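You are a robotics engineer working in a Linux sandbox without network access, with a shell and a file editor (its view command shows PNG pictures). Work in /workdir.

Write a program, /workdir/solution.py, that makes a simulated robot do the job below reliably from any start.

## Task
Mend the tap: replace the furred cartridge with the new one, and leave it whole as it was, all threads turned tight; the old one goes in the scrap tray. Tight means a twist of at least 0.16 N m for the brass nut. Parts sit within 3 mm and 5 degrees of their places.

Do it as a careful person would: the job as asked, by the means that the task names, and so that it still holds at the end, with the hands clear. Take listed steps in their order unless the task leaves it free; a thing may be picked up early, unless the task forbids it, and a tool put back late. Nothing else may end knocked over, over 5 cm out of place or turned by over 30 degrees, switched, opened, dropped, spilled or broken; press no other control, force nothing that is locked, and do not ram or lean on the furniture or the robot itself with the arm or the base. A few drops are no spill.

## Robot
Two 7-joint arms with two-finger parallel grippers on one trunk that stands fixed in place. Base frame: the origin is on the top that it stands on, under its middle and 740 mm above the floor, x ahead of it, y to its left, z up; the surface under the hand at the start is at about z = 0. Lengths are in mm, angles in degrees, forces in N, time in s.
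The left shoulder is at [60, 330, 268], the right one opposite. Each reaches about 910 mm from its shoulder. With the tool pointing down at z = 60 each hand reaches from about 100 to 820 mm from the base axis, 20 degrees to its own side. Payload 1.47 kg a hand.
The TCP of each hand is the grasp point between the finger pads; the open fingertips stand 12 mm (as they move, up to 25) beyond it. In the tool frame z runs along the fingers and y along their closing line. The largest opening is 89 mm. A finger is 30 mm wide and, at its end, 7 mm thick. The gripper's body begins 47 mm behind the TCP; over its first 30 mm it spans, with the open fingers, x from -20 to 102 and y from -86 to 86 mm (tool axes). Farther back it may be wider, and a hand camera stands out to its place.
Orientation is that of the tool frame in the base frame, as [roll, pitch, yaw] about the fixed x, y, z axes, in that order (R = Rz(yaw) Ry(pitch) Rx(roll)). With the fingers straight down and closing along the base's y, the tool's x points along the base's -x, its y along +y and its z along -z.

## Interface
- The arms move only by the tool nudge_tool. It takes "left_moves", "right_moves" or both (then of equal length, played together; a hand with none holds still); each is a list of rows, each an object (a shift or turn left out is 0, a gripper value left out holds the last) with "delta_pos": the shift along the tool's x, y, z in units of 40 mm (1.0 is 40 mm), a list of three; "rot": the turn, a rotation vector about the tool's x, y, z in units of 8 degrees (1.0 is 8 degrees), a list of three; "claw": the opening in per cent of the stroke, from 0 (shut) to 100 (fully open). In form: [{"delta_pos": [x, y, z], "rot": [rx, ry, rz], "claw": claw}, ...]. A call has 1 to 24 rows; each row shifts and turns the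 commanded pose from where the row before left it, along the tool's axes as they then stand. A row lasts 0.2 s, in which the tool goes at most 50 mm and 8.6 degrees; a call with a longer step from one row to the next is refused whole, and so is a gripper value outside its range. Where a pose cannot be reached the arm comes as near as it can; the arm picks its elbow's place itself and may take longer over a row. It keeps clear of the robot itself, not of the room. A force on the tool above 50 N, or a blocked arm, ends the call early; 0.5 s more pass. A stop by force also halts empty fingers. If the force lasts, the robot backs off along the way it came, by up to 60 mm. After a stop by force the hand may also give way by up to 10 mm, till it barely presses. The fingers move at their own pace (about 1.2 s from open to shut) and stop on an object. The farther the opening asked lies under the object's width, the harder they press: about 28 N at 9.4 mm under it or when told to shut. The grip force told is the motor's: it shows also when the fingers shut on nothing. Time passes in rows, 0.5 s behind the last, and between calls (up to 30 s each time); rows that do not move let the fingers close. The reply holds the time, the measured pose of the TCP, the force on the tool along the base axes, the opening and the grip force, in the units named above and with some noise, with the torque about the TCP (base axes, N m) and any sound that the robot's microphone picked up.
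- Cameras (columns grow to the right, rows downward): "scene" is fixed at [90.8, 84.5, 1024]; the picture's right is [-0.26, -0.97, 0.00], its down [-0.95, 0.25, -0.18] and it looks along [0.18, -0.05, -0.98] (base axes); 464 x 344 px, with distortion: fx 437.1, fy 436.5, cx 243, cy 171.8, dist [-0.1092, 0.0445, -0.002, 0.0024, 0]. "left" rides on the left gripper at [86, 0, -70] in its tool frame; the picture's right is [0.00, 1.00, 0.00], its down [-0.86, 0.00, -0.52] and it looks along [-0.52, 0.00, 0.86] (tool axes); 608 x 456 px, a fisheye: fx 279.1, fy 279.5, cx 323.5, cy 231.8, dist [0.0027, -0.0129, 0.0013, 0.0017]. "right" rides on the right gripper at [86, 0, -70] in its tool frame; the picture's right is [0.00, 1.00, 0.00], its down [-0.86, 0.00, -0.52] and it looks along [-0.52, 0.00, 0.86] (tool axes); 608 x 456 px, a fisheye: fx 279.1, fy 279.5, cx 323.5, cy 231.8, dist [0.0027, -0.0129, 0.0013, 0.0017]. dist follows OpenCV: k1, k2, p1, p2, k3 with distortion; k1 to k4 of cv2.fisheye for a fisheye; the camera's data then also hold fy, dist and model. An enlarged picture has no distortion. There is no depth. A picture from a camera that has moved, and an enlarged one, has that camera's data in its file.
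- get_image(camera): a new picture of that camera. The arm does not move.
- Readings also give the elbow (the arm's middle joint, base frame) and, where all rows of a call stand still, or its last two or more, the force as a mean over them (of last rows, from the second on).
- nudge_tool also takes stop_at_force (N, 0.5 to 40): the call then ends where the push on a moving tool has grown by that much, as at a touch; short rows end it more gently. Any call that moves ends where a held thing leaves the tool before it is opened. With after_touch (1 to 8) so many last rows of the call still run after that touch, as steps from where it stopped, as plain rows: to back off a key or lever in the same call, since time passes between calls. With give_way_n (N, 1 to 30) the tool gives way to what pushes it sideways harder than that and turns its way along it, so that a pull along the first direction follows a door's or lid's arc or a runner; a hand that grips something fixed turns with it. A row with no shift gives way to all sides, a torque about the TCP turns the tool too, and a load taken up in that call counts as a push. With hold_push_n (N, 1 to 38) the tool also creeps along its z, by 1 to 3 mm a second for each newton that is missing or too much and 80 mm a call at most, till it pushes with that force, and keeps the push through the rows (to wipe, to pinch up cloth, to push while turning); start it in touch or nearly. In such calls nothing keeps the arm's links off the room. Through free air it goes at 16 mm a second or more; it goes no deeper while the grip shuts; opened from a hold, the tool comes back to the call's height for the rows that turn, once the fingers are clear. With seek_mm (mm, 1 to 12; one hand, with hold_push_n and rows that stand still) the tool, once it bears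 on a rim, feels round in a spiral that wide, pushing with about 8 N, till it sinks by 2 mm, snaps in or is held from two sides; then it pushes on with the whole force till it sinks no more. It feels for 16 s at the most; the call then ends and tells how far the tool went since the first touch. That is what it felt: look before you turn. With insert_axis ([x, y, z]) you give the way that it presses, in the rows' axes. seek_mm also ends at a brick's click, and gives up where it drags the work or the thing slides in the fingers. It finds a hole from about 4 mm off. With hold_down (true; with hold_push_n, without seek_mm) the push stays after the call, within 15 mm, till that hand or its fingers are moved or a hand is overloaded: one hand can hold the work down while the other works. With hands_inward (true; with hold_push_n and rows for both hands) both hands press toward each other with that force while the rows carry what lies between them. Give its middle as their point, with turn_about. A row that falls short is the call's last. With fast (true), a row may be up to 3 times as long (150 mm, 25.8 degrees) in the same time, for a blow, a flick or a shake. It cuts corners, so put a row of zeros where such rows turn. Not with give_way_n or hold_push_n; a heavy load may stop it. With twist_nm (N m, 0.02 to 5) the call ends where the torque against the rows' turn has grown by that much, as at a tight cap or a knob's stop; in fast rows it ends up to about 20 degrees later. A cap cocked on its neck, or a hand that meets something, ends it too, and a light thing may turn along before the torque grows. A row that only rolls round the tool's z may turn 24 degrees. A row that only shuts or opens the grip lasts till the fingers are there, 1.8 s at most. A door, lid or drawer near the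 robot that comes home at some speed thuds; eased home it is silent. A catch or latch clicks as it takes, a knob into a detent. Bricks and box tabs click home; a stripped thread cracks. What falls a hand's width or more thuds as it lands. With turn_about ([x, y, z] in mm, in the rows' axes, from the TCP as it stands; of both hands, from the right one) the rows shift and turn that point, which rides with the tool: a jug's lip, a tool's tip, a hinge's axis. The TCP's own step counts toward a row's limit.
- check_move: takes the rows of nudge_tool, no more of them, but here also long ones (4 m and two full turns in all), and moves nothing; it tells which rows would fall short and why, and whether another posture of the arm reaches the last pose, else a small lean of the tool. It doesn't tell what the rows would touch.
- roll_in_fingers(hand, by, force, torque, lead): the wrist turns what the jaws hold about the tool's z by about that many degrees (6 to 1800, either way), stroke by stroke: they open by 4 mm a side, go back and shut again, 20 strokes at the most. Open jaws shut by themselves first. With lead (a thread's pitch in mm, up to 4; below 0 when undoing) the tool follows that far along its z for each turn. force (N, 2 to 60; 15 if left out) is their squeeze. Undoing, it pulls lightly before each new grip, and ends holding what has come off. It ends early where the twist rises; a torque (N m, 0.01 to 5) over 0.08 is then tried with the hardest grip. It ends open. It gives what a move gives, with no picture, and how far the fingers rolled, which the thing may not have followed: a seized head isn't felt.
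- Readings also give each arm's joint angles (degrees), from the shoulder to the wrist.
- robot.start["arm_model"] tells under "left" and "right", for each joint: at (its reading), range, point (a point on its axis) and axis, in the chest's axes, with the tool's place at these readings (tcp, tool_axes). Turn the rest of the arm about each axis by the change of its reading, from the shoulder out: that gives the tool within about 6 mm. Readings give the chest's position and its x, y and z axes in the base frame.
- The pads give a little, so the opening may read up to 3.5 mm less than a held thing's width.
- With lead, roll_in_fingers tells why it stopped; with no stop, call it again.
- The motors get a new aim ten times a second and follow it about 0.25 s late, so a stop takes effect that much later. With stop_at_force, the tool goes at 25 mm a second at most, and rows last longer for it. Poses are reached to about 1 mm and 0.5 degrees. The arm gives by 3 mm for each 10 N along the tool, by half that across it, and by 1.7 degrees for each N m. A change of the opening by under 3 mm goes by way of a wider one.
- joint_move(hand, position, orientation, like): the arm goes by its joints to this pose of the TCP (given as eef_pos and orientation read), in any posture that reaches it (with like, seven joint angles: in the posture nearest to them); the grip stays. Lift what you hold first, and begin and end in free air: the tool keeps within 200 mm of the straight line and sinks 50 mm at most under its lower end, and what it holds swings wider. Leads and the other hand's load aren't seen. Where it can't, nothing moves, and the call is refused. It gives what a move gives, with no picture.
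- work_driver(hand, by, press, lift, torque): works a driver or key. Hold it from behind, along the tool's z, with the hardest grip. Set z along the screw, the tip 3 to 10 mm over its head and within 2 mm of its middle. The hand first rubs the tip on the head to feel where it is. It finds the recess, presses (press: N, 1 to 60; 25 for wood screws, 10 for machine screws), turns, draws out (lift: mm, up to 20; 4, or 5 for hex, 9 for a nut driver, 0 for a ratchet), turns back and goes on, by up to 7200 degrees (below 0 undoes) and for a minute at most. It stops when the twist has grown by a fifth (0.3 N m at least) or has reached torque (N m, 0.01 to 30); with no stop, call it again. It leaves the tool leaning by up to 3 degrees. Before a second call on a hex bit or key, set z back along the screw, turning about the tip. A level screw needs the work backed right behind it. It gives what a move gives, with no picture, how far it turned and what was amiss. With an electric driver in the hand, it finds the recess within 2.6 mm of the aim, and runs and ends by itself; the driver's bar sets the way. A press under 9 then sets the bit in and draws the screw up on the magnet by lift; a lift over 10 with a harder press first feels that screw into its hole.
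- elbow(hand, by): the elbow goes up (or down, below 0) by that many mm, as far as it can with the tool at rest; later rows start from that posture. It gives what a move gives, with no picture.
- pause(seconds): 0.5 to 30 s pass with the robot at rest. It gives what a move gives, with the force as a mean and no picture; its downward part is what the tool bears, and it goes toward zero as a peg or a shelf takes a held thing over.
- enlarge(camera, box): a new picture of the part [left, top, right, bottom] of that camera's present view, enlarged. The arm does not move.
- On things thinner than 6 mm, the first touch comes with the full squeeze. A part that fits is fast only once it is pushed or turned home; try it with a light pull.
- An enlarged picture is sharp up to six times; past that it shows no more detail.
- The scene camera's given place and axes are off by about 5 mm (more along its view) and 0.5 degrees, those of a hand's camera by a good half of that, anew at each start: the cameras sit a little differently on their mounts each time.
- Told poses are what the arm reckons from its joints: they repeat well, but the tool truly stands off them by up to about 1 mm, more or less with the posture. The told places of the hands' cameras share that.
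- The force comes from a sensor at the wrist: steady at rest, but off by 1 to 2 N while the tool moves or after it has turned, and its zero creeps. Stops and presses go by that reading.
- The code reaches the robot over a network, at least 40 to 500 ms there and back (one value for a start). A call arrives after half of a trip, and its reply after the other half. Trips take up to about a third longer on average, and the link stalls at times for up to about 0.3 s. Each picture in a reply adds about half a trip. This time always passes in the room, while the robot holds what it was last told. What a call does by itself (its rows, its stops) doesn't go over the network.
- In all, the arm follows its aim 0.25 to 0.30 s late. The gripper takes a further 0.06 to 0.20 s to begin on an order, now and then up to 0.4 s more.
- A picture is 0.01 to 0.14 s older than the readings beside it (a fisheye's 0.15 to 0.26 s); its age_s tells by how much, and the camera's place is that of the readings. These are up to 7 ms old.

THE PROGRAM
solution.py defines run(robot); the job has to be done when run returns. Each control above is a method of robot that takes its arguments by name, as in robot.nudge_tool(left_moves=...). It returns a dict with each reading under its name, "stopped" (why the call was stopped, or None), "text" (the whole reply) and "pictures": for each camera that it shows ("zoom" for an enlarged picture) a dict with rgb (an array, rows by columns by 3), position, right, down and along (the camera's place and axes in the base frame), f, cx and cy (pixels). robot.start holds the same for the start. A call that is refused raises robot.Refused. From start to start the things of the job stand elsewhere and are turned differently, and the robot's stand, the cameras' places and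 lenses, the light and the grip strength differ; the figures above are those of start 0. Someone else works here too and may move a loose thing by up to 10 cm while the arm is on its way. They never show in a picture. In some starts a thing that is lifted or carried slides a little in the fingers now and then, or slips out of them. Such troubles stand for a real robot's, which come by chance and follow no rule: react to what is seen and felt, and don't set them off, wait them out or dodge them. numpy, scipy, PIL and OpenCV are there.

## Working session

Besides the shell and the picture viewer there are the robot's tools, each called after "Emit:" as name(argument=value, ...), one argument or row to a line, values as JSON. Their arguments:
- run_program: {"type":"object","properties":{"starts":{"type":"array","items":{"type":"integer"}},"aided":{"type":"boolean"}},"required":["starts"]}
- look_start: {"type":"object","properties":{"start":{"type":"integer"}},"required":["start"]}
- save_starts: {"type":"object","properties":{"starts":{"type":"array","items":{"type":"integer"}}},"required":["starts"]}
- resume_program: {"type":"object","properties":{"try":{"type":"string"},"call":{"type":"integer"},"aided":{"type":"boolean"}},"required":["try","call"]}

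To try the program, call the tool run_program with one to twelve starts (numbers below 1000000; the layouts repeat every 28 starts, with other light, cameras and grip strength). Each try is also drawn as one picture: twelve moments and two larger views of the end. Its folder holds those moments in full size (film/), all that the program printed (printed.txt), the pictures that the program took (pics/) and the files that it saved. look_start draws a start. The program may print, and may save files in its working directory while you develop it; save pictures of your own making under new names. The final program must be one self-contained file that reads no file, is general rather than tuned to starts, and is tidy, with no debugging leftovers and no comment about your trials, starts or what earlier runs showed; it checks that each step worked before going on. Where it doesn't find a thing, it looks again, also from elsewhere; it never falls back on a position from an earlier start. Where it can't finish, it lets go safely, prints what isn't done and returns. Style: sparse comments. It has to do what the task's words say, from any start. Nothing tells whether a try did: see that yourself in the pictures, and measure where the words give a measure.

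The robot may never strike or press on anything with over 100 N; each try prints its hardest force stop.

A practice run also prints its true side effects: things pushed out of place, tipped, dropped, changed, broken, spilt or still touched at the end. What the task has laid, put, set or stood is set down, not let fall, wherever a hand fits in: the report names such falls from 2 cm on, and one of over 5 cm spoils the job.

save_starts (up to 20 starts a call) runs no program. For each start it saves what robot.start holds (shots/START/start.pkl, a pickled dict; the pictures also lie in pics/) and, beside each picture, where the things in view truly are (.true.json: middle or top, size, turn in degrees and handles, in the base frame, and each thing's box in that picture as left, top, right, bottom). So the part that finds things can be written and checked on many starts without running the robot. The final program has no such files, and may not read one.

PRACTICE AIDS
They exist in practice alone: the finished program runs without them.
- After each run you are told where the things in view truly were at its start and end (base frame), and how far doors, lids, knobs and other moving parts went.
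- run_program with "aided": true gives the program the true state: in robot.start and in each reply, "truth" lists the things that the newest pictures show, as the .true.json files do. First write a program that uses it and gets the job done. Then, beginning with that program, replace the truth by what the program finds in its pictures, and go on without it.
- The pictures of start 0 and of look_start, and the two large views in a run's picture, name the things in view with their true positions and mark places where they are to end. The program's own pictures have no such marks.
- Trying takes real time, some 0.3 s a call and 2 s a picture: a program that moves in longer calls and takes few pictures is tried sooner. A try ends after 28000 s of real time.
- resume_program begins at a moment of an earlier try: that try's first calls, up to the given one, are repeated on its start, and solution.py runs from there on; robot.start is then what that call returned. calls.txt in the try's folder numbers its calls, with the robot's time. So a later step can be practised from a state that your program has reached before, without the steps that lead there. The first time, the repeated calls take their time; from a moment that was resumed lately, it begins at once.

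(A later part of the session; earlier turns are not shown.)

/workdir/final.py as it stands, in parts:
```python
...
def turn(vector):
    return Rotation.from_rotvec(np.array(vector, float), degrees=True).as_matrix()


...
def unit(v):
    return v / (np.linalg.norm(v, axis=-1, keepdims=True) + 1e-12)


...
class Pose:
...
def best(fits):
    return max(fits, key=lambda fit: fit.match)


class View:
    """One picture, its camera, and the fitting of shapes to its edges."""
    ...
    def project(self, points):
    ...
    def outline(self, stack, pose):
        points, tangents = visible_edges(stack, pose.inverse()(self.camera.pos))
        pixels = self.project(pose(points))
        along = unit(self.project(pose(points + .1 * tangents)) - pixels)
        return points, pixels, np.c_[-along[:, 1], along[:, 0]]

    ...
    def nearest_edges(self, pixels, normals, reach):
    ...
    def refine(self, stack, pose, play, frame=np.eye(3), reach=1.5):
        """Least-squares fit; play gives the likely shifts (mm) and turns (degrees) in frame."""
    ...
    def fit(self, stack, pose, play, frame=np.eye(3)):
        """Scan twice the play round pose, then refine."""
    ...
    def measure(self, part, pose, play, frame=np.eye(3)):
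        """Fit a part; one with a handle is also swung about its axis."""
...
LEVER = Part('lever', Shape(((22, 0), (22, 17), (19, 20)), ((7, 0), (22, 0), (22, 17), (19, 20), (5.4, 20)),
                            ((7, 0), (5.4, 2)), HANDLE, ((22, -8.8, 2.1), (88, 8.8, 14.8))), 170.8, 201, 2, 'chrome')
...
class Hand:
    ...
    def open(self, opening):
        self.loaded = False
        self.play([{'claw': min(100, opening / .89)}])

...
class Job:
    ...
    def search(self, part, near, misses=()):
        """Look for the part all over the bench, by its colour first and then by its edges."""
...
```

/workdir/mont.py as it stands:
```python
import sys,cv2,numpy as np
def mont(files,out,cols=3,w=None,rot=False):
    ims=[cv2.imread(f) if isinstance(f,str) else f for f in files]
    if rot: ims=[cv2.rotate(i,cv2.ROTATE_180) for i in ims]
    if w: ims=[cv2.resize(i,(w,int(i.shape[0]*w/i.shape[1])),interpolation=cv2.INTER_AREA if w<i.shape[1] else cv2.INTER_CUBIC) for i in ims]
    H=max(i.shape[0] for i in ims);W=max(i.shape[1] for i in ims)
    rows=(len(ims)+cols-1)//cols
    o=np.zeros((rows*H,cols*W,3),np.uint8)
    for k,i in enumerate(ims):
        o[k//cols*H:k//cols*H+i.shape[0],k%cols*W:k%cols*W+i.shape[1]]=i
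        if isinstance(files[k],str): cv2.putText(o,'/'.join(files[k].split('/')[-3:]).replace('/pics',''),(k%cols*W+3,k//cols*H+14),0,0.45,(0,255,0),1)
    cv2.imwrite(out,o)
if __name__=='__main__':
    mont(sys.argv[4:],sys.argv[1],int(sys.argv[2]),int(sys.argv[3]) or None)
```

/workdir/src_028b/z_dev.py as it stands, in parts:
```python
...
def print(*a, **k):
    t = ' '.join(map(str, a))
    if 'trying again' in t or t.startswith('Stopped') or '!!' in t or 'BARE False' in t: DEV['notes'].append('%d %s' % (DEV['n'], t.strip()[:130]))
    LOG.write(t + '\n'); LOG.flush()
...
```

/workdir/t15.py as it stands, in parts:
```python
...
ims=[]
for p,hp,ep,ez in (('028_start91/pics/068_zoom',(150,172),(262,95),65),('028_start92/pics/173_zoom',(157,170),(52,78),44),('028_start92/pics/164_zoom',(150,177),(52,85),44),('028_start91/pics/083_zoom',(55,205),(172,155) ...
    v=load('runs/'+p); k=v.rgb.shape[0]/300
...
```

View /workdir/v/a.png

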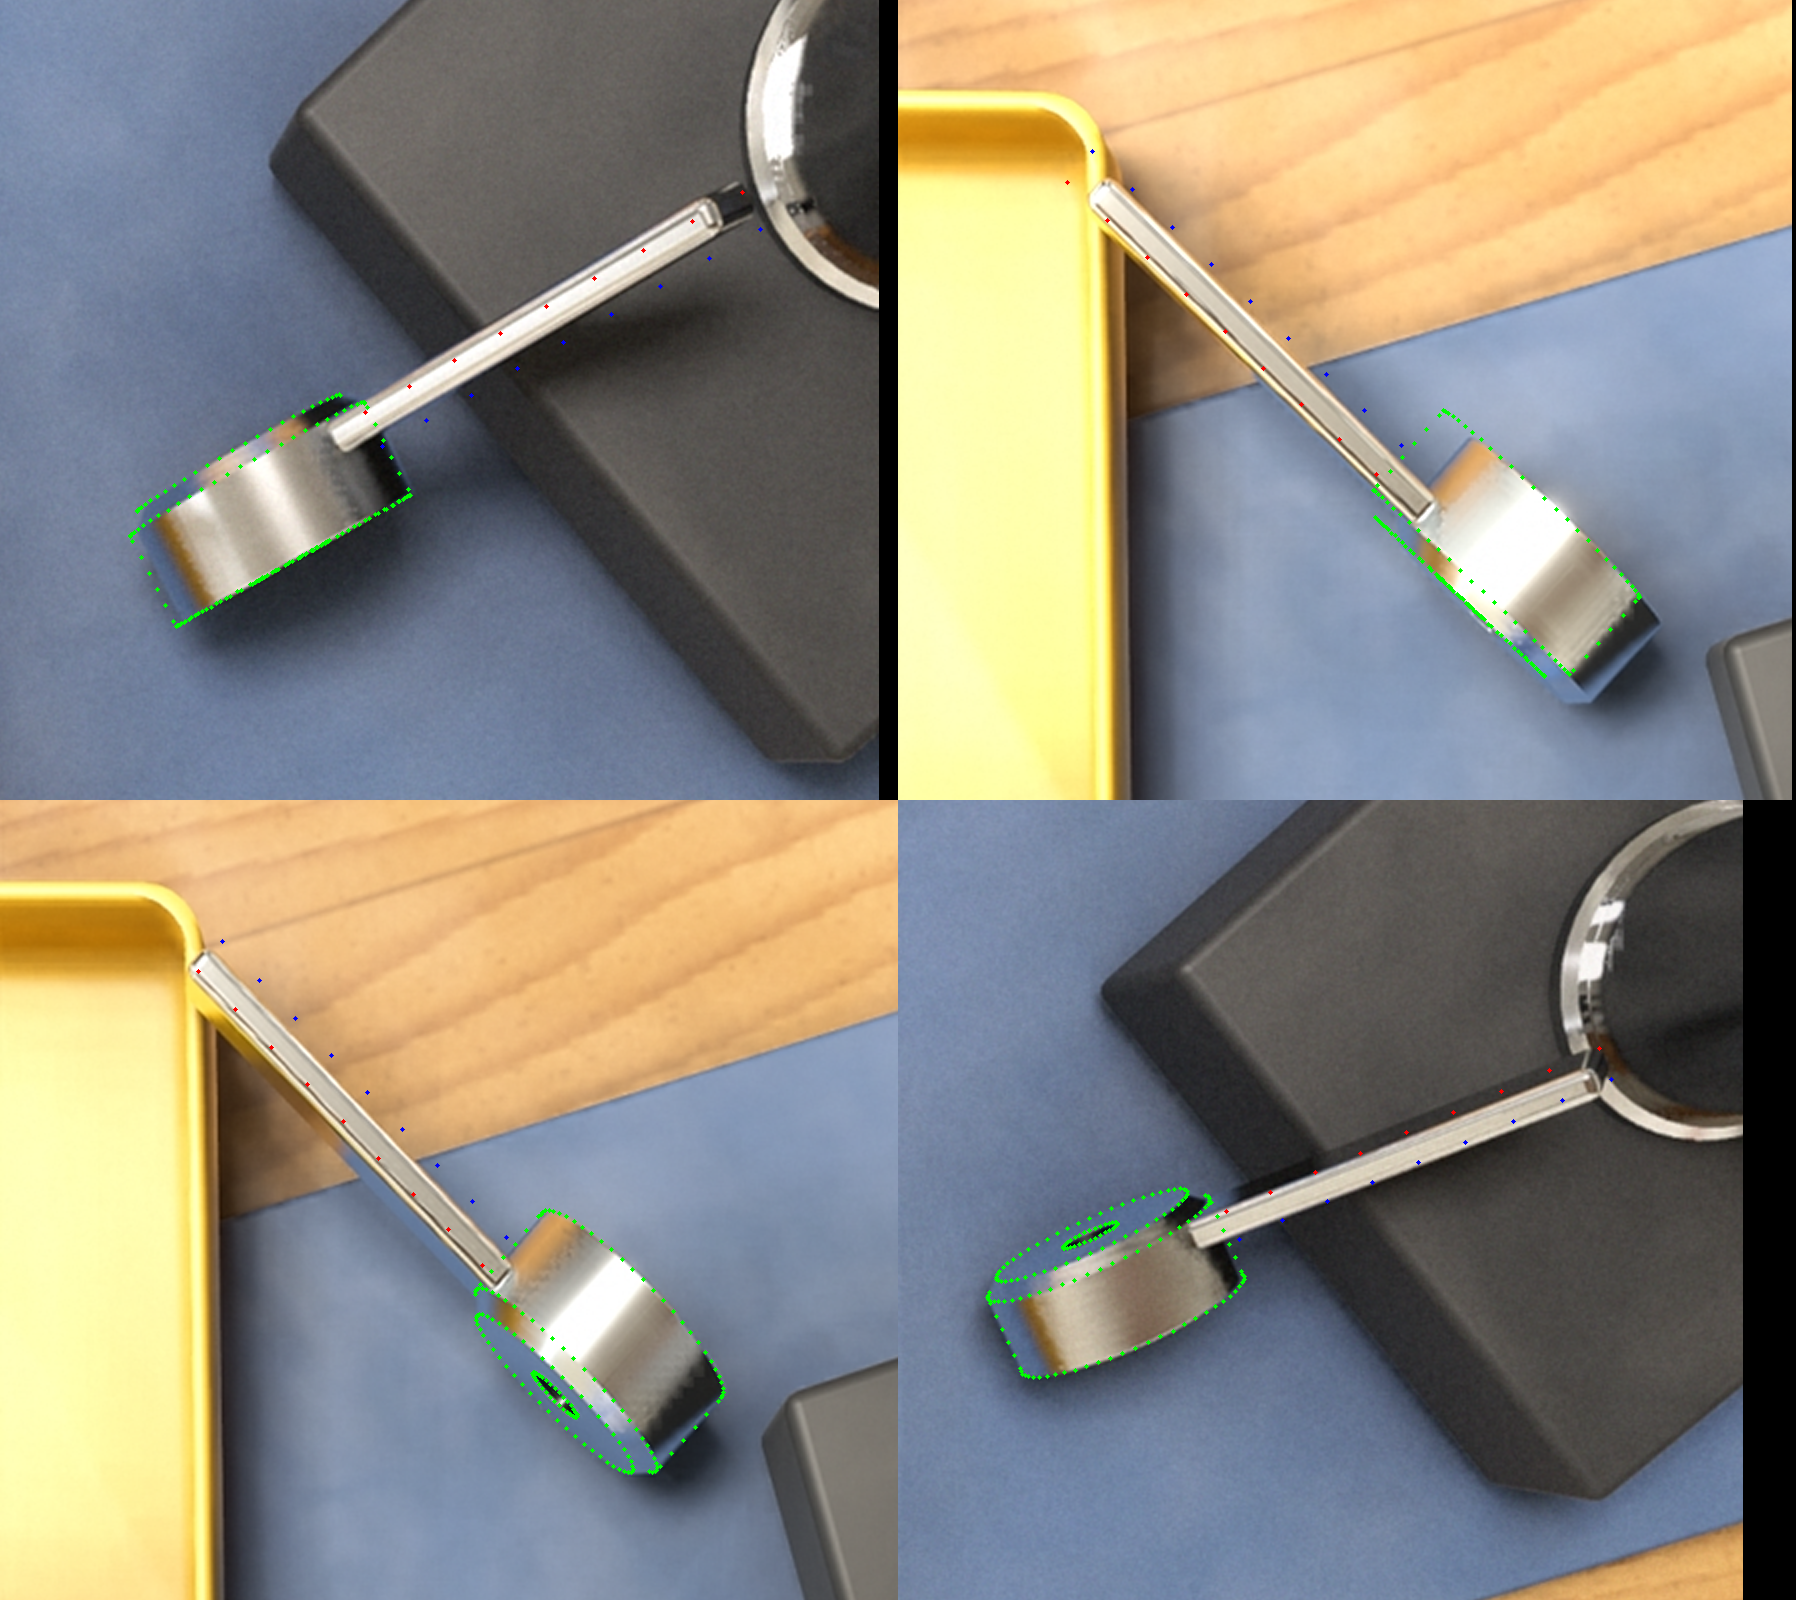

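```bash
cd /workdir && cat > data.py <<'E'
"""Offline data: the zoom pictures of earlier runs with the poses that were fitted in them."""
import re, glob, os, json, numpy as np, cv2
import final as S
PARTS={p.name:p for p in (S.OLD,S.NEW,S.NUT,S.SHROUD,S.LEVER,S.CAP)}
def vec(t): return np.array([float(x) for x in t.split()])
def load(p,err=np.zeros(6)):
    d=json.load(open(p+'.json')); d['rgb']=cv2.imread(p+'.png')[...,::-1]; return S.View(d,err)
def zooms(d):
    calls=[int(l.split()[0]) for l in open(d+'/calls.txt') if 'enlarge' in l]
    return dict(zip(calls,[f[:-4] for f in sorted(glob.glob(d+'/pics/*_zoom.png'))]))
def seen(d):
    """(kind, picture, mount error, part name, pose of the best fit, match, line)"""
    z=zooms(d); err=np.zeros(6); fits=[]; out=[]
    for l in open(d+'/log.txt'):
        m=re.search(r'CAL \[(.*?)\]',l)
        if m: err=vec(m[1])
        m=re.search(r'fit n=(\d+) pos \[(.*?)\] lean (\S+) yaw (\S+) match (\S+)',l)
        if m:
            if fits and fits[-1][0]!=int(m[1]): fits=[]
            fits.append((int(m[1]),vec(m[2]),float(m[3]),float(m[4]),float(m[5])))
        m=re.search(r'(SEEN|HELD) (furred cartridge|new cartridge|nut|shroud|lever|cap) ',l)
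        if m and fits:
            n,pos,lean,yaw,match=max(fits,key=lambda f:f[4])
            if n in z and (lean<8 or lean>172):
                out.append((m[1],z[n],err,m[2],S.Pose(pos,S.turn(S.UP*yaw)@S.turn(S.X*180*(lean>90))),match,l.strip()))
    return out
def overlay(v,stack,pose,text=''):
    im=v.rgb[...,::-1].copy(); _,px,n=v.outline(stack,pose); g,w=v.nearest_edges(px,n,2)
    for p,gg,ww in zip(px,g,w): cv2.circle(im,tuple(int(c) for c in np.rint(p*8)),12,(0,255,0) if ww>.5 and abs(gg)<1.2 else (255,0,255),-1,cv2.LINE_AA,3)
    cv2.putText(im,text,(3,24),0,.8,(0,255,255),2); return im
def ray(v,px,z):
    d=v.camera.rot@np.r_[(np.array(px)-v.centre)/v.focal,1]; return v.camera.pos+d*(z-v.camera.pos[2])/d[2]
E
cat > t16.py <<'E'
from data import *
from mont import mont
from dataclasses import replace
def shape(top,bot,half,end,bev):
    L=[((24,s*y,z),(end-2,s*y,z)) for y,z in ((half-bev,top),(half,top-bev),(half,bot+bev),(half-bev,bot)) for s in (-1,1)]
    L+=[((x,-half+2,z),(x,half-2,z)) for x,z in ((end,top-bev),(end,bot+bev))]
    return replace(S.LEVER.shape,lines=tuple(L),bar=((21,-half+.3,bot+.3),(end-.3,half-.3,top-.3)))
items=[]
sh=shape(17,11,9,88,1)
for p,hp,ep,ez in (('028_start91/pics/068_zoom',(150,172),(262,95),65),('028_start92/pics/173_zoom',(157,170),(52,78),44),('028_start92/pics/164_zoom',(150,177),(52,85),44),('028_start91/pics/083_zoom',(55,205),(172,155),65)):
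    v=load('runs/'+p); k=v.rgb.shape[0]/300
    c=ray(v,np.array(hp)*k,30); e=ray(v,np.array(ep)*k,ez); x=S.unit(e-c); fits=[]
    for s in (1,-1):
      for yw in (-6,-3,0,3,6):
        for pt in (-8,0,8):
          z=S.unit(np.cross(x,S.UP))*s; rot=S.turn(S.UP*yw)@np.array([x,np.cross(z,x),z]).T@S.turn(S.UP*pt)
          fits.append(v.fit([(sh,0)],S.Pose(c-10*z,rot),(4,4,.5,3,3,3)))
    items.append((v,S.best(fits).pose))
rows=[r for d in ('runs/028_start84','runs/028_start90','runs/027_start68','runs/025_start68') if os.path.exists(d) for r in seen(d) if r[3]=='lever']
rows=[r for r in rows if r[4].lean>90][:4]+[r for r in rows if r[4].lean<90][:8]
for r in rows: v=load(r[1],r[2]); items.append((v,v.refine([(sh,0)],r[4],(1,1,1,1,1,1)).pose))
def total(p):
    s=shape(*p); return [v.refine([(s,0)],pose,(1,1,1,1,1,1),reach=1).match for v,pose in items]
p=np.array([17,11,9,88,1.]); cur=np.mean(total(p)); print(cur,np.round(total(p),2))
for step in (1,.5,.25):
    for it in range(2):
        for k in range(5):
            for s in (1,-1):
                q=p.copy(); q[k]+=s*step*(2 if k==3 else .5 if k==4 else 1); t=np.mean(total(q))
                if t>cur: p,cur=q,t
    print(p,cur)
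print(np.round(total(p),2)); print('old',np.round([v.refine(S.LEVER.stack,pose,(1,1,1,1,1,1),reach=1).match for v,pose in items],2))
s=shape(*p); mont([overlay(v,[(s,0)],v.refine([(s,0)],pose,(1,1,1,1,1,1),reach=1).pose) for v,pose in items[:12]],'v/a.png',4)
E
time python3 t16.py
```

```text
0.548171234401502 [0.5  0.57 0.52 0.48 0.54 0.52 0.51 0.53 0.56 0.59 0.59 0.6  0.6  0.49
 0.58 0.59]
[16. 11.  8. 90.  1.] 0.5659783120352543
[16. 11.  8. 89.  1.] 0.5708491830585003
[15.75 11.    8.   89.5   1.  ] 0.5721568188603983
[0.51 0.55 0.49 0.42 0.53 0.52 0.6  0.59 0.65 0.62 0.63 0.56 0.66 0.57
 0.66 0.61]
old [0.45 0.53 0.42 0.37 0.55 0.47 0.64 0.55 0.6  0.66 0.61 0.58 0.62 0.53
 0.61 0.65]
real	0m36.312s
user	0m35.962s
sys	0m0.316s
```

View /workdir/v/a.png

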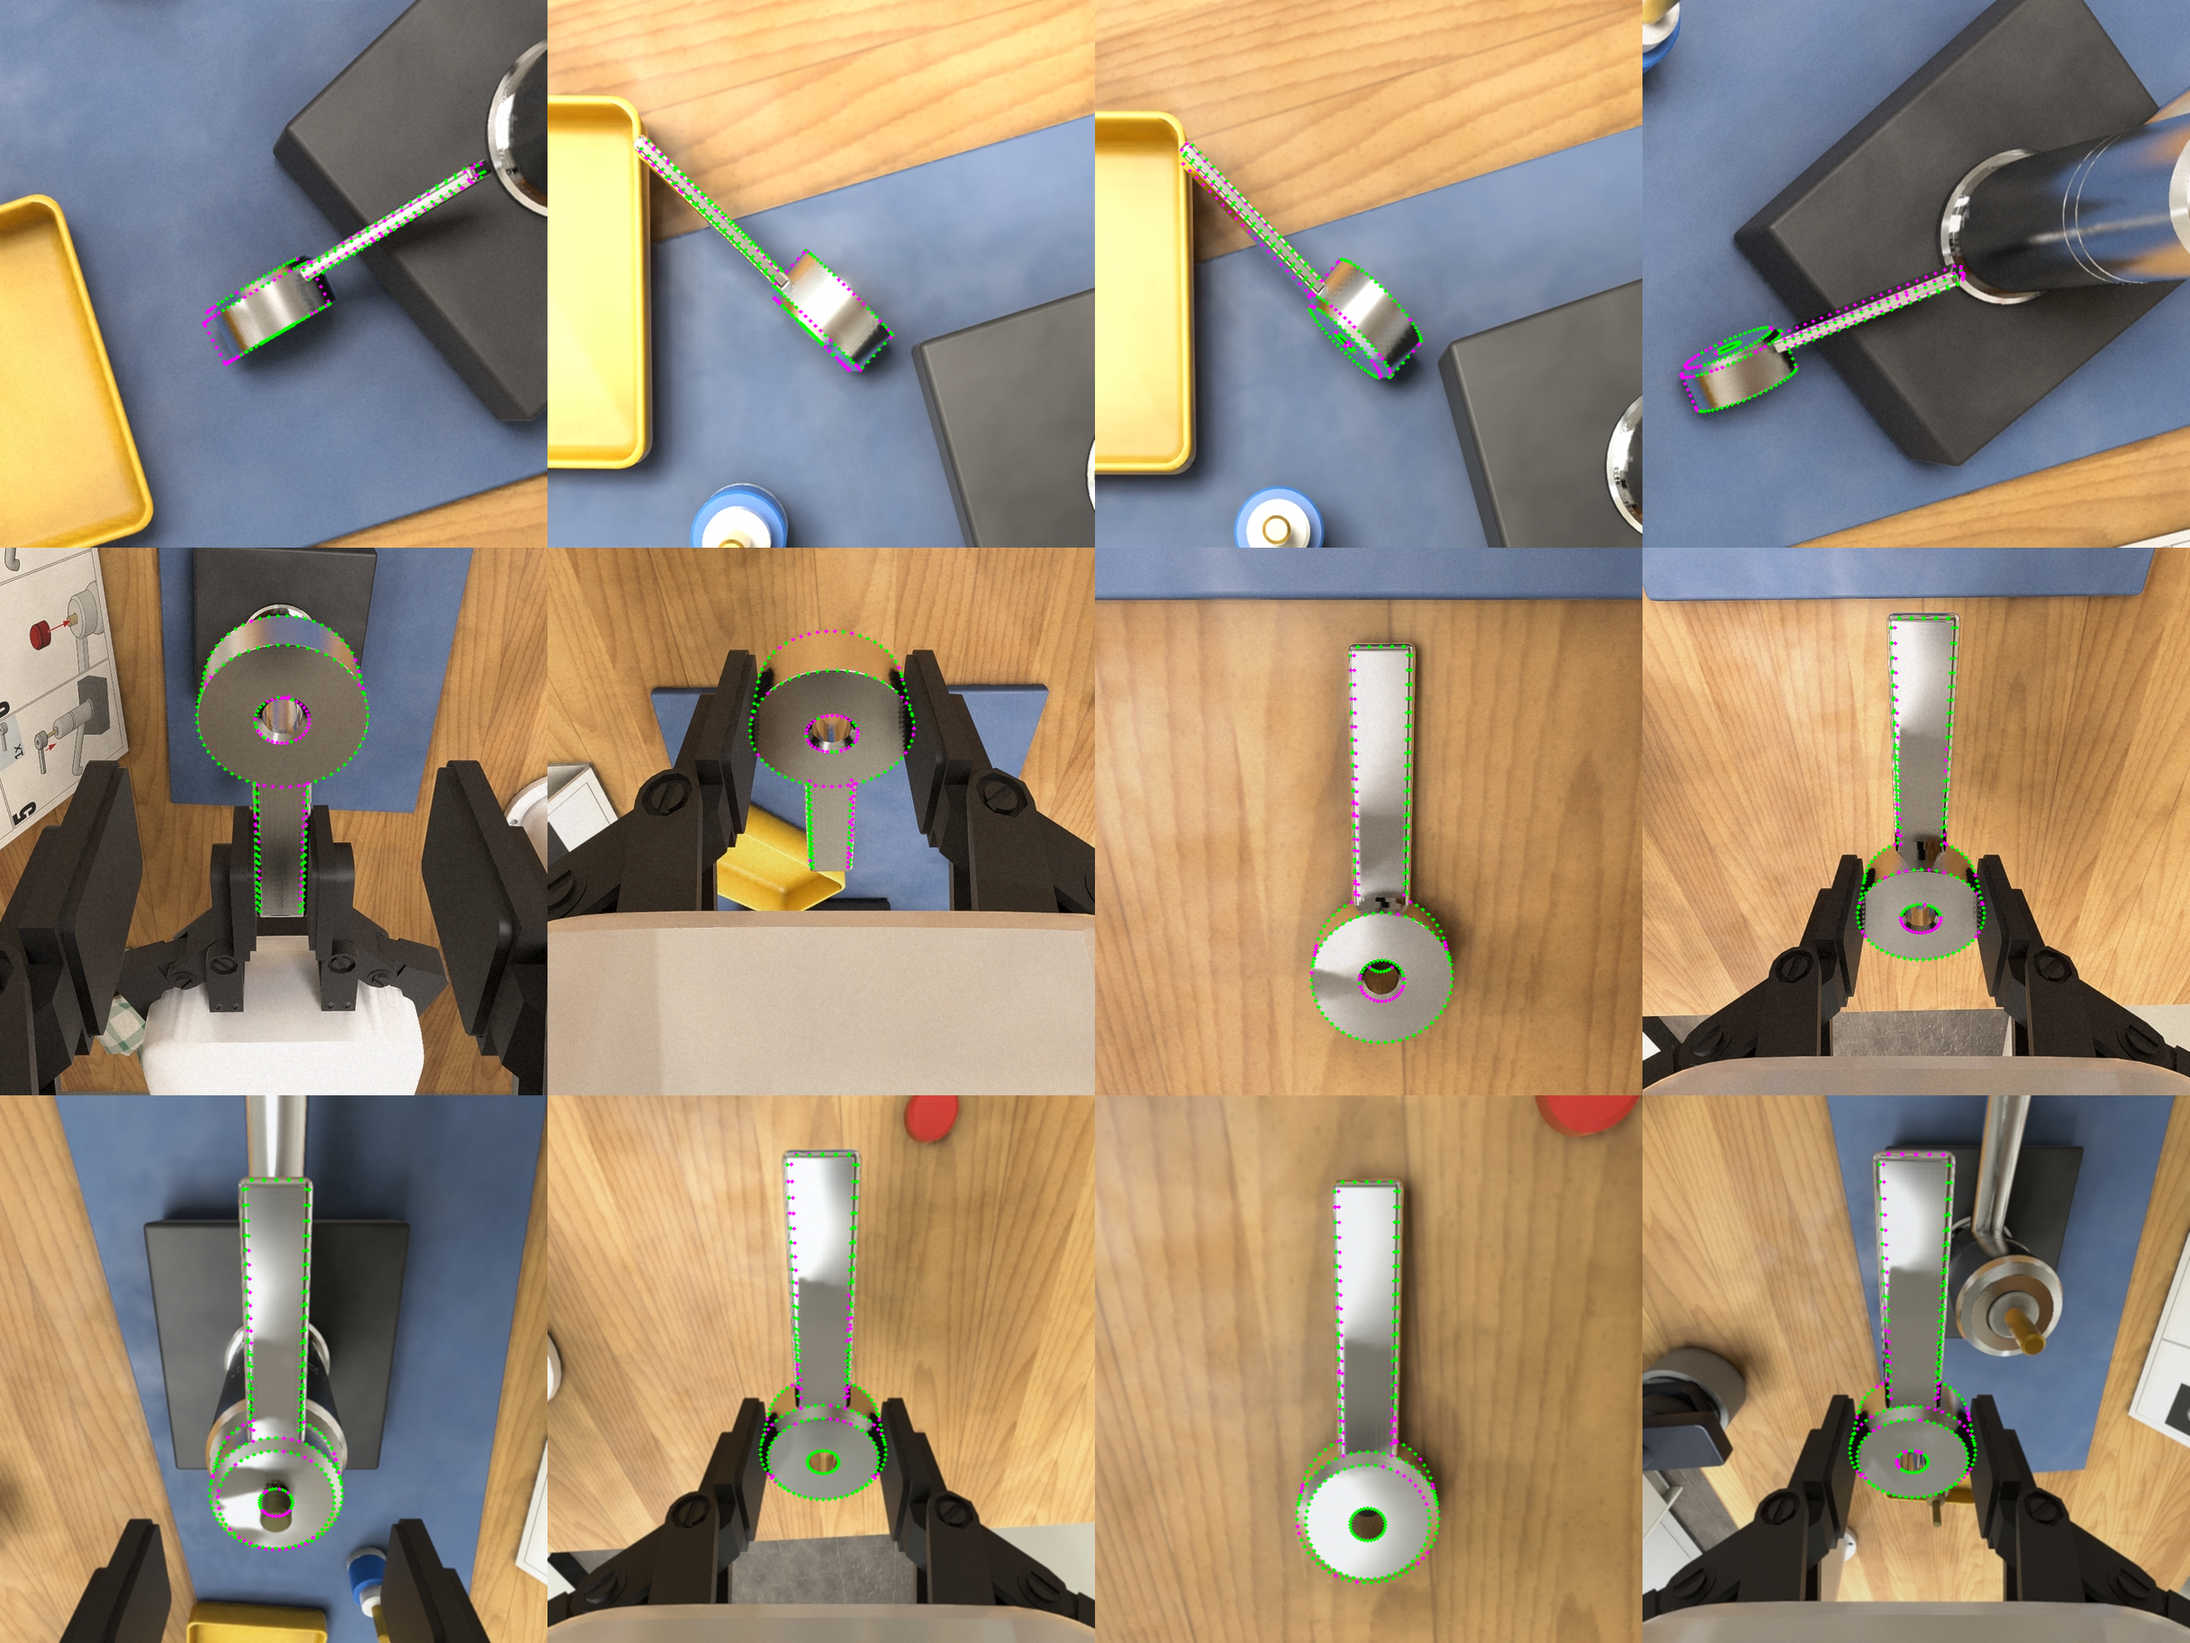

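```bash
cd /workdir && sed -i 's/p=np.array(\[17,11,9,88,1.\])/p=np.array([16.5,10.5,9,90,1.6])/; s/for k in range(5):/for k in (0,1,4):/' t16.py && python3 t16.py | tail -7; cat > t17.py <<'E'
from data import *
from mont import mont
import sys, pickle
rows=[r for d in sorted(glob.glob('runs/02[5-8]_*')) if os.path.exists(d+'/log.txt') for r in seen(d)]
pickle.dump([(k,p,e,n,(q.pos,q.rot),m,l) for k,p,e,n,q,m,l in rows],open('rows.pkl','wb'))
from collections import Counter
print(Counter((r[0],r[3],r[4].lean>90) for r in rows))
ims=[]
for name in ('nut','shroud'):
    rr=[r for r in rows if r[3]==name and r[4].lean>90 and r[0]=='SEEN']
    for r in rr[::max(1,len(rr)//4)][:4]:
        v=load(r[1],r[2]); f=v.measure(PARTS[name],r[4],(2,2,2,1.5,1.5,4)); ims.append(overlay(v,PARTS[name].stack,f.pose,'%.2f'%f.match))
mont(ims,'v/a.png',4)
E
python3 t17.py
```

```text
[16.5 11.5  9.  90.   1.1] 0.5737098189696062
[16.5  11.    9.   90.    1.35] 0.576920077454526
[16.75  11.     9.    90.     1.225] 0.5801533473525443
[0.48 0.56 0.53 0.51 0.52 0.53 0.6  0.57 0.62 0.67 0.62 0.57 0.65 0.56
 0.65 0.67]
old [0.45 0.53 0.42 0.37 0.55 0.47 0.64 0.55 0.6  0.66 0.61 0.58 0.62 0.53
 0.61 0.65]
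Counter({('SEEN', 'lever', False): 68, ('SEEN', 'cap', False): 58, ('HELD', 'lever', False): 49, ('SEEN', 'shroud', False): 48, ('SEEN', 'nut', False): 48, ('HELD', 'cap', False): 47, ('HELD', 'shroud', False): 38, ('HELD', 'nut', False): 27, ('SEEN', 'furred cartridge', False): 27, ('SEEN', 'new cartridge', False): 22, ('SEEN', 'cap', True): 13, ('HELD', 'new cartridge', False): 13, ('SEEN', 'shroud', True): 13, ('HELD', 'furred cartridge', False): 12, ('SEEN', 'nut', True): 10, ('HELD', 'cap', True): 9, ('HELD', 'shroud', True): 8, ('HELD', 'nut', True): 7, ('SEEN', 'lever', True): 3, ('HELD', 'lever', True): 3})
```

View /workdir/v/a.png

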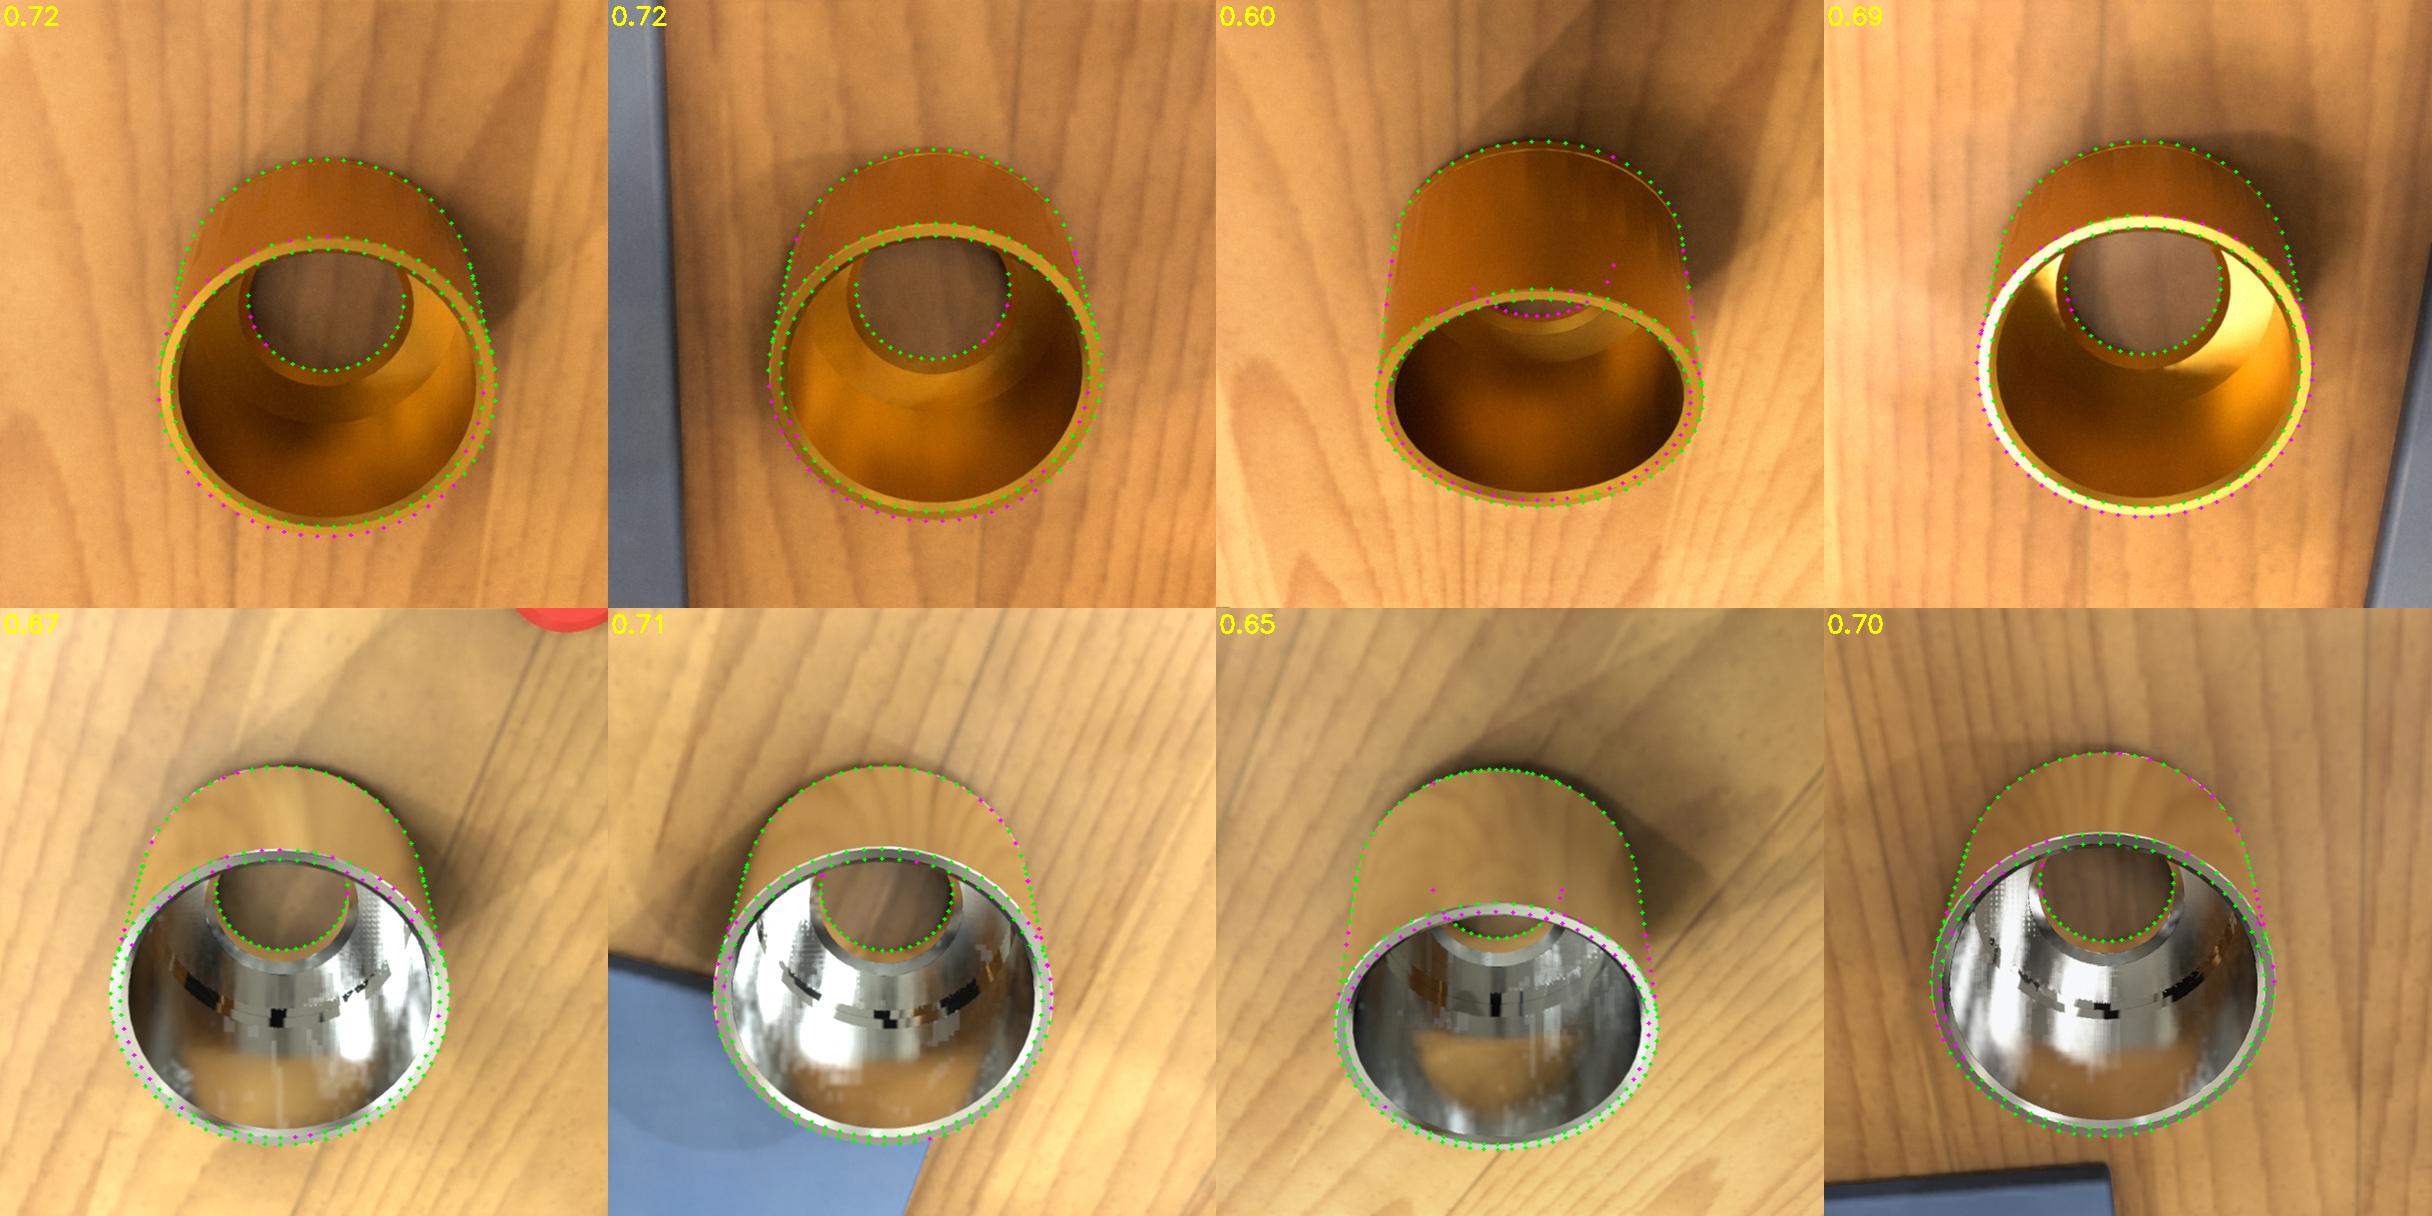

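```bash
cd /workdir && cp final.py old_final.py && cat > t18.py <<'E'
from data import *
import pickle
from dataclasses import replace
rows=[(k,p,e,n,S.Pose(*q),m,l) for k,p,e,n,q,m,l in pickle.load(open('rows.pkl','rb'))]
for name,cands in (('nut',[(20.9,1.2),(12.6,29)]),('shroud',[(24.3,1.4),(12.8,43)]),('cap',[(5.2,1.4)])):
    part=PARTS[name]; rr=[r for r in rows if r[3]==name and r[4].lean>90 and r[5]>.55][:14]
    items=[]
    for r in rr:
        v=load(r[1],r[2]); items.append((v,v.measure(part,r[4],(2,2,1,1.5,1.5,4)).pose))
    for r0,z0 in cands:
        res={}
        for r in np.arange(-.9,.91,.3)+r0:
            for z in np.arange(-1.5,1.6,.5)+z0:
                sh=replace(part.shape,rims=((r,z),),profile=part.shape.profile); sc=[]
                for v,pose in items:
                    a=np.linspace(0,2*np.pi,60,endpoint=False); P=np.c_[r*np.cos(a),r*np.sin(a),0*a+z]; T=np.c_[-np.sin(a),np.cos(a),0*a]
                    px=v.project(pose(P)); al=S.unit(v.project(pose(P+.1*T))-px); g,w=v.nearest_edges(px,np.c_[-al[:,1],al[:,0]],2); sc.append(np.mean(w*np.exp(-g**2)))
                res[round(r,1),round(z,1)]=round(np.mean(sc),2)
        print(name,sorted(res.items(),key=lambda t:-t[1])[:4])
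E
python3 t18.py | sed 's/np.float64//g'
```

```text
nut [(((21.2), (1.2)), (0.46)), (((20.9), (0.7)), (0.4)), (((20.9), (1.2)), (0.35)), (((21.8), (-0.3)), (0.32))]
nut [(((13.2), (28.5)), (0.19)), (((13.5), (29.0)), (0.19)), (((13.5), (29.5)), (0.19)), (((11.7), (30.5)), (0.18))]
shroud [(((24.3), (0.9)), (0.55)), (((24.6), (1.4)), (0.42)), (((24.3), (1.4)), (0.36)), (((24.9), (1.9)), (0.33))]
shroud [(((13.1), (41.5)), (0.26)), (((12.2), (44.5)), (0.19)), (((12.8), (41.5)), (0.18)), (((13.1), (42.0)), (0.18))]
cap [(((5.2), (1.4)), (0.75)), (((5.2), (1.9)), (0.22)), (((5.2), (0.9)), (0.21)), (((5.5), (1.9)), (0.19))]
```

```bash
cd /workdir && awk '/## turn_over/{f=1} f{print; n++} n>26{exit}' runs/027_start68/log.txt | cut -c1-190 | sed 's/  */ /g'
```

```text
## turn_over lever cpu 10
 60 128.3 r [368.9 -40.2 369.6] e [-1.1 -0.2 -0.4] yaw -90.1 lean 0.4 F [-0.1 0. -1.1] M [ 0. -0.02 0. ] w 44.1 J7 133 
 fit n=61 pos [369.47 -39.99 343.94] lean 0.1 yaw 90.4 match 0.61
 HELD lever True [-0.18 0.17 25.71] [ -0.38 0.01 179.56] true [369.0, -6.0, 355.0] yaw -90.0 tilt 0 @128
 62 133.9 l [367.8 103.7 355.9] e [ 107.55 -456.1 -44.05] yaw 49.4 lean 89.8 F [-0.3 0.1 0.1] M [-0.01 0.01 0.05] w 88.9 J7 51 
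 63 137.6 l [367.9 33.9 355.6] e [-0.49 -0.06 -0.23] yaw 54.3 lean 89.4 F [-0.4 -0.1 0.1] M [0.01 0. 0.06] w 49.9 J7 50 
 64 139.3 l [368.1 34.1 355.5] e [-0.04 0.17 -0.22] yaw 54.5 lean 89.4 F [ 1.3 -0.3 0.1] M [0.01 0. 0.04] w 17.9 J7 50 
 65 140.6 r [369. -40.3 369.9] e [-0.73 -0.25 0. ] yaw -90.0 lean 0.4 F [-0.2 0. 0.2] M [ 0.01 -0.04 -0.01] w 60.5 J7 133 
 66 142.3 r [368.9 -40.3 419.8] e [-0.83 -0.25 -0.1 ] yaw -90.0 lean 0.4 F [ 0.1 0.1 -0.4] M [-0.01 0.01 -0.01] w 60.5 J7 133 
 67 146.0 l [368. 34. 355.2] e [-0.14 0.07 -0.52] yaw -151.7 lean 89.6 F [ 0.5 0. -0.2] M [ 0.06 0.03 -0.07] w 17.9 J7 -130 
 fit n=68 pos [369.3 -39.98 363.55] lean 180.0 yaw 90.5 match 0.55
 fit n=68 pos [369.19 -39.95 346.56] lean 0.0 yaw 90.4 match 0.39
 SEEN lever [368.97 -6.96 353.64] yaw 90.5 lean 180.0 true [369.0, -6.0, 355.0] yaw -90.0 tilt 179 @146
 69 148.0 r [368.8 -40.3 419.7] e [-0.37 -0.37 -0.18] yaw -90.0 lean 0.3 F [ 0. -0.2 0.1] M [ 0.04 0. -0.01] w 60.5 J7 133 
 70 151.1 r [369.1 -40.2 369.2] e [-0.07 -0.27 -0.15] yaw -90.0 lean 0.3 F [-0.1 0.5 0. ] M [-0.07 -0.02 0.01] w 60.5 J7 133 
 71 153.0 r [369.2 -40.2 369.3] e [ 0.05 -0.2 -0.01] yaw -90.0 lean 0.2 F [-0.5 0.2 0.2] M [-0.04 -0.06 0.01] w 44.1 J7 133 
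 72 154.5 l [368.3 34.1 355.4] e [ 0.16 0.17 -0.32] yaw -143.8 lean 89.6 F [ 0.5 -0.3 0.3] M [ 0.08 0.02 -0.08] w 49.9 J7 -129 
 73 156.8 l [368.2 104.4 356.3] e [ 0.51 0.47 -0.02] yaw -144.4 lean 89.6 F [ 0.5 -0.3 0. ] M [ 0.03 0.01 -0.08] w 49.9 J7 -129 
 74 160.3 l [259.9 560.3 399.9] e [-107.96 456.21 43.59] yaw 180.0 lean 0.0 F [ 0.4 -0.4 0.1] M [ 0.08 0.04 -0.01] w 49.9 J7 -164 
## park lever cpu 11
 76 165.1 r [ 222.8 -338.1 245. ] e [-0.78 0.62 -0.66] yaw -93.4 lean 0.1 F [-0.5 0.4 -0.2] M [-0.08 -0.08 0.01] w 44.1 J7 116 
 BARE True (array([ 336., -312., 0.]), 61.90169943749474)
 78 168.3 r [ 333.3 -344.9 136.6] e [-0.99 0.3 -1.06] yaw -93.3 lean 0.1 F [-0.1 0. 0. ] M [-0.01 -0.02 0.01] w 44.1 J7 114 
 fit n=79 pos [ 333.66 -344.7 131.37] lean 180.0 yaw 86.8 match 0.48
 fit n=79 pos [ 333.29 -343.5 127.74] lean 174.3 yaw 87.5 match 0.31
 fit n=79 pos [ 334.1 -340.6 127.29] lean 173.9 yaw 87.0 match 0.29
 fit n=79 pos [ 333.48 -332.37 132.36] lean 167.2 yaw 86.1 match 0.28
```

```bash
cd /workdir && grep -n "spare.roll\|HANDOVER_POSTURE =\|handle = " runs/027_start68/solution.py; cat src/z_flip.py | tail -22; grep " l \[" runs/027_start68/log.txt | cut -c1-190 | sed 's/  */ /g' | tail -8
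```

```text
654:HANDOVER_POSTURE = (3, -22, -14, 150, 80, 95, 51)  # of the left arm, with room to roll its wrist
1049:        handle = lever @ Pose(np.array([74, 0, 8.5]), turn(-90 * Y))
1059:            spare.roll(180, step=12)
    if not DEV.get('pretend'): return _look(s, part, pose)
    r = _look(s, part, part.flipped(pose)); return r and part.flipped(r)
Job.look_at = _lk
_lih = Job.look_in_hand
def _lh(s):
    if not DEV.get('pretend'): return _lih(s)
    s.held = s.part.flipped(s.held); r = _lih(s); s.held = s.part.flipped(s.held); return r
Job.look_in_hand = _lh
def _st(s):
    for name, f in _steps(s):
        yield name, f
        part = DEV['flip']
        if part and name == 'take off the ' + part.name:
            def pretend():
                print('!! pretend'); DEV['pretend'] = True; s.where[part] = part.flipped(s.where[part])
                s.persist('p', partial(s.transfer, part, s.park))
                DEV['pretend'] = False; s.where[part] = part.flipped(s.where[part]); print('!! for real')
                s.persist('r', partial(s.transfer, part, s.park))
                return True
            yield 'flip', pretend
            return
Job.steps = _st
 74 160.3 l [259.9 560.3 399.9] e [-107.96 456.21 43.59] yaw 180.0 lean 0.0 F [ 0.4 -0.4 0.1] M [ 0.08 0.04 -0.01] w 49.9 J7 -164 
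107 250.3 l [370.6 104.9 356.2] e [ 110.7 -455.4 -43.7] yaw 155.8 lean 89.9 F [ 0.1 0. -0.1] M [-0.03 0. -0.01] w 49.9 J7 51 
108 254.2 l [370.5 33.7 355.7] e [ 0.04 -0.61 -0.32] yaw 148.3 lean 89.9 F [0. 0.1 0.1] M [ 0.02 0. -0.01] w 49.9 J7 50 
109 255.9 l [370.4 33.8 355.5] e [-0.08 -0.21 -0.36] yaw -26.5 lean 90.0 F [-0.1 -0.1 0.4] M [-0.01 0.02 -0.06] w 17.9 J7 50 
112 262.6 l [370.4 34. 355.4] e [-0.08 -0.01 -0.46] yaw -167.8 lean 89.9 F [0.8 0.1 0.1] M [ 0.11 0.01 -0.12] w 17.9 J7 -129 
117 270.7 l [370.5 33.9 356.1] e [ 0.02 -0.11 0.24] yaw -163.2 lean 90.0 F [ 0.5 -0.1 0.1] M [ 0.04 0.01 -0.08] w 49.9 J7 -129 
118 273.0 l [370.9 103.6 355.8] e [ 0.2 -0.42 -0.14] yaw -160.7 lean 90.0 F [0.6 0.1 0.1] M [ 0.06 0.02 -0.09] w 49.9 J7 -129 
119 276.5 l [260.1 560.3 400.2] e [-110.67 456.42 44.31] yaw 180.0 lean 0.2 F [ 0.1 -0.1 -0.1] M [0.03 0.01 0. ] w 49.9 J7 -165 
```

```bash
cd /workdir && python3 - <<'E'
import pickle,glob,json
p=glob.glob('shots/*/start.pkl')[0]
s=pickle.load(open(p,'rb')); m=s['arm_model']['left']; print(m['range'],m['axis'][6],m['tool_axes'],m['at'])
E
sed -n '1045,1066p' runs/027_start68/solution.py; grep -n "def roll" -A6 runs/027_start68/solution.py; sed -n '60,68p;105,113p' runs/027_start68/calls.txt
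```

```text
[[-175.0, 175.0], [-116.0, 118.0], [-175.0, 175.0], [-3.0, 181.0], [-175.0, 175.0], [-95.0, 178.0], [-175.0, 175.0]] [-0.0017, 0.0011, 1.0] [[-1.0, -0.0001, -0.0017], [-0.0001, 1.0, -0.0011], [0.0017, -0.0011, -1.0]] [-39.69, -39.66, 7.81, 121.04, 5.14, 98.28, 147.08]
        hand, spare = self.hand, self.spare
        self.go(HANDOVER)
        self.look_in_hand()
        lever = hand.pose @ self.held
        handle = lever @ Pose(np.array([74, 0, 8.5]), turn(-90 * Y))
        back, posture = upright(-70 * UP), spare.joints
        try:
            spare.swing(handle @ back, HANDOVER_POSTURE)
            if spare.move(handle, step=5, opening=50, settle=1, stop_at_force=8):
                raise Retry('the other hand did not get there')
            spare.shut(18)
            lever = spare.pose.inverse() @ lever
            self.release()
            hand.rise(50, settle=1)
            spare.roll(180, step=12)
            self.where[part] = self.look_at(part, spare.pose @ lever) or spare.pose @ lever
            self.grasp(part, upright(self.where[part].pos, hand.aim.yaw) @ part.grip)
        finally:
            spare.open(50)
            spare.move(spare.aim @ back, step=15)
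            spare.swing(ASIDE, posture)
        self.park(part)
504:    def roll(self, angle, rise=0., step=22, **options):
505-        """Turn about the tool's axis; above 0 is clockwise from above."""
506-        count = max(1, int(np.ceil(abs(angle) / step)))
507-        self.aim = self.aim @ Pose(-UP * rise, turn(UP * angle))
508-        return self.play([{'rot': [0, 0, angle / count / 8], 'delta_pos': [0, 0, -rise / count / 40]}] * count, **options)
509-
510-    def reaches(self, poses):
60 128.3 s nudge_tool
61 128.5 s enlarge
62 133.9 s joint_move
63 137.6 s nudge_tool
64 139.3 s nudge_tool
65 140.6 s nudge_tool
66 142.3 s nudge_tool
67 146.0 s nudge_tool
68 146.2 s enlarge
105 241.7 s nudge_tool
106 241.9 s enlarge
107 250.3 s joint_move
108 254.2 s nudge_tool
109 255.9 s nudge_tool
110 257.2 s nudge_tool
111 258.9 s nudge_tool
112 262.6 s nudge_tool
113 262.7 s enlarge
```

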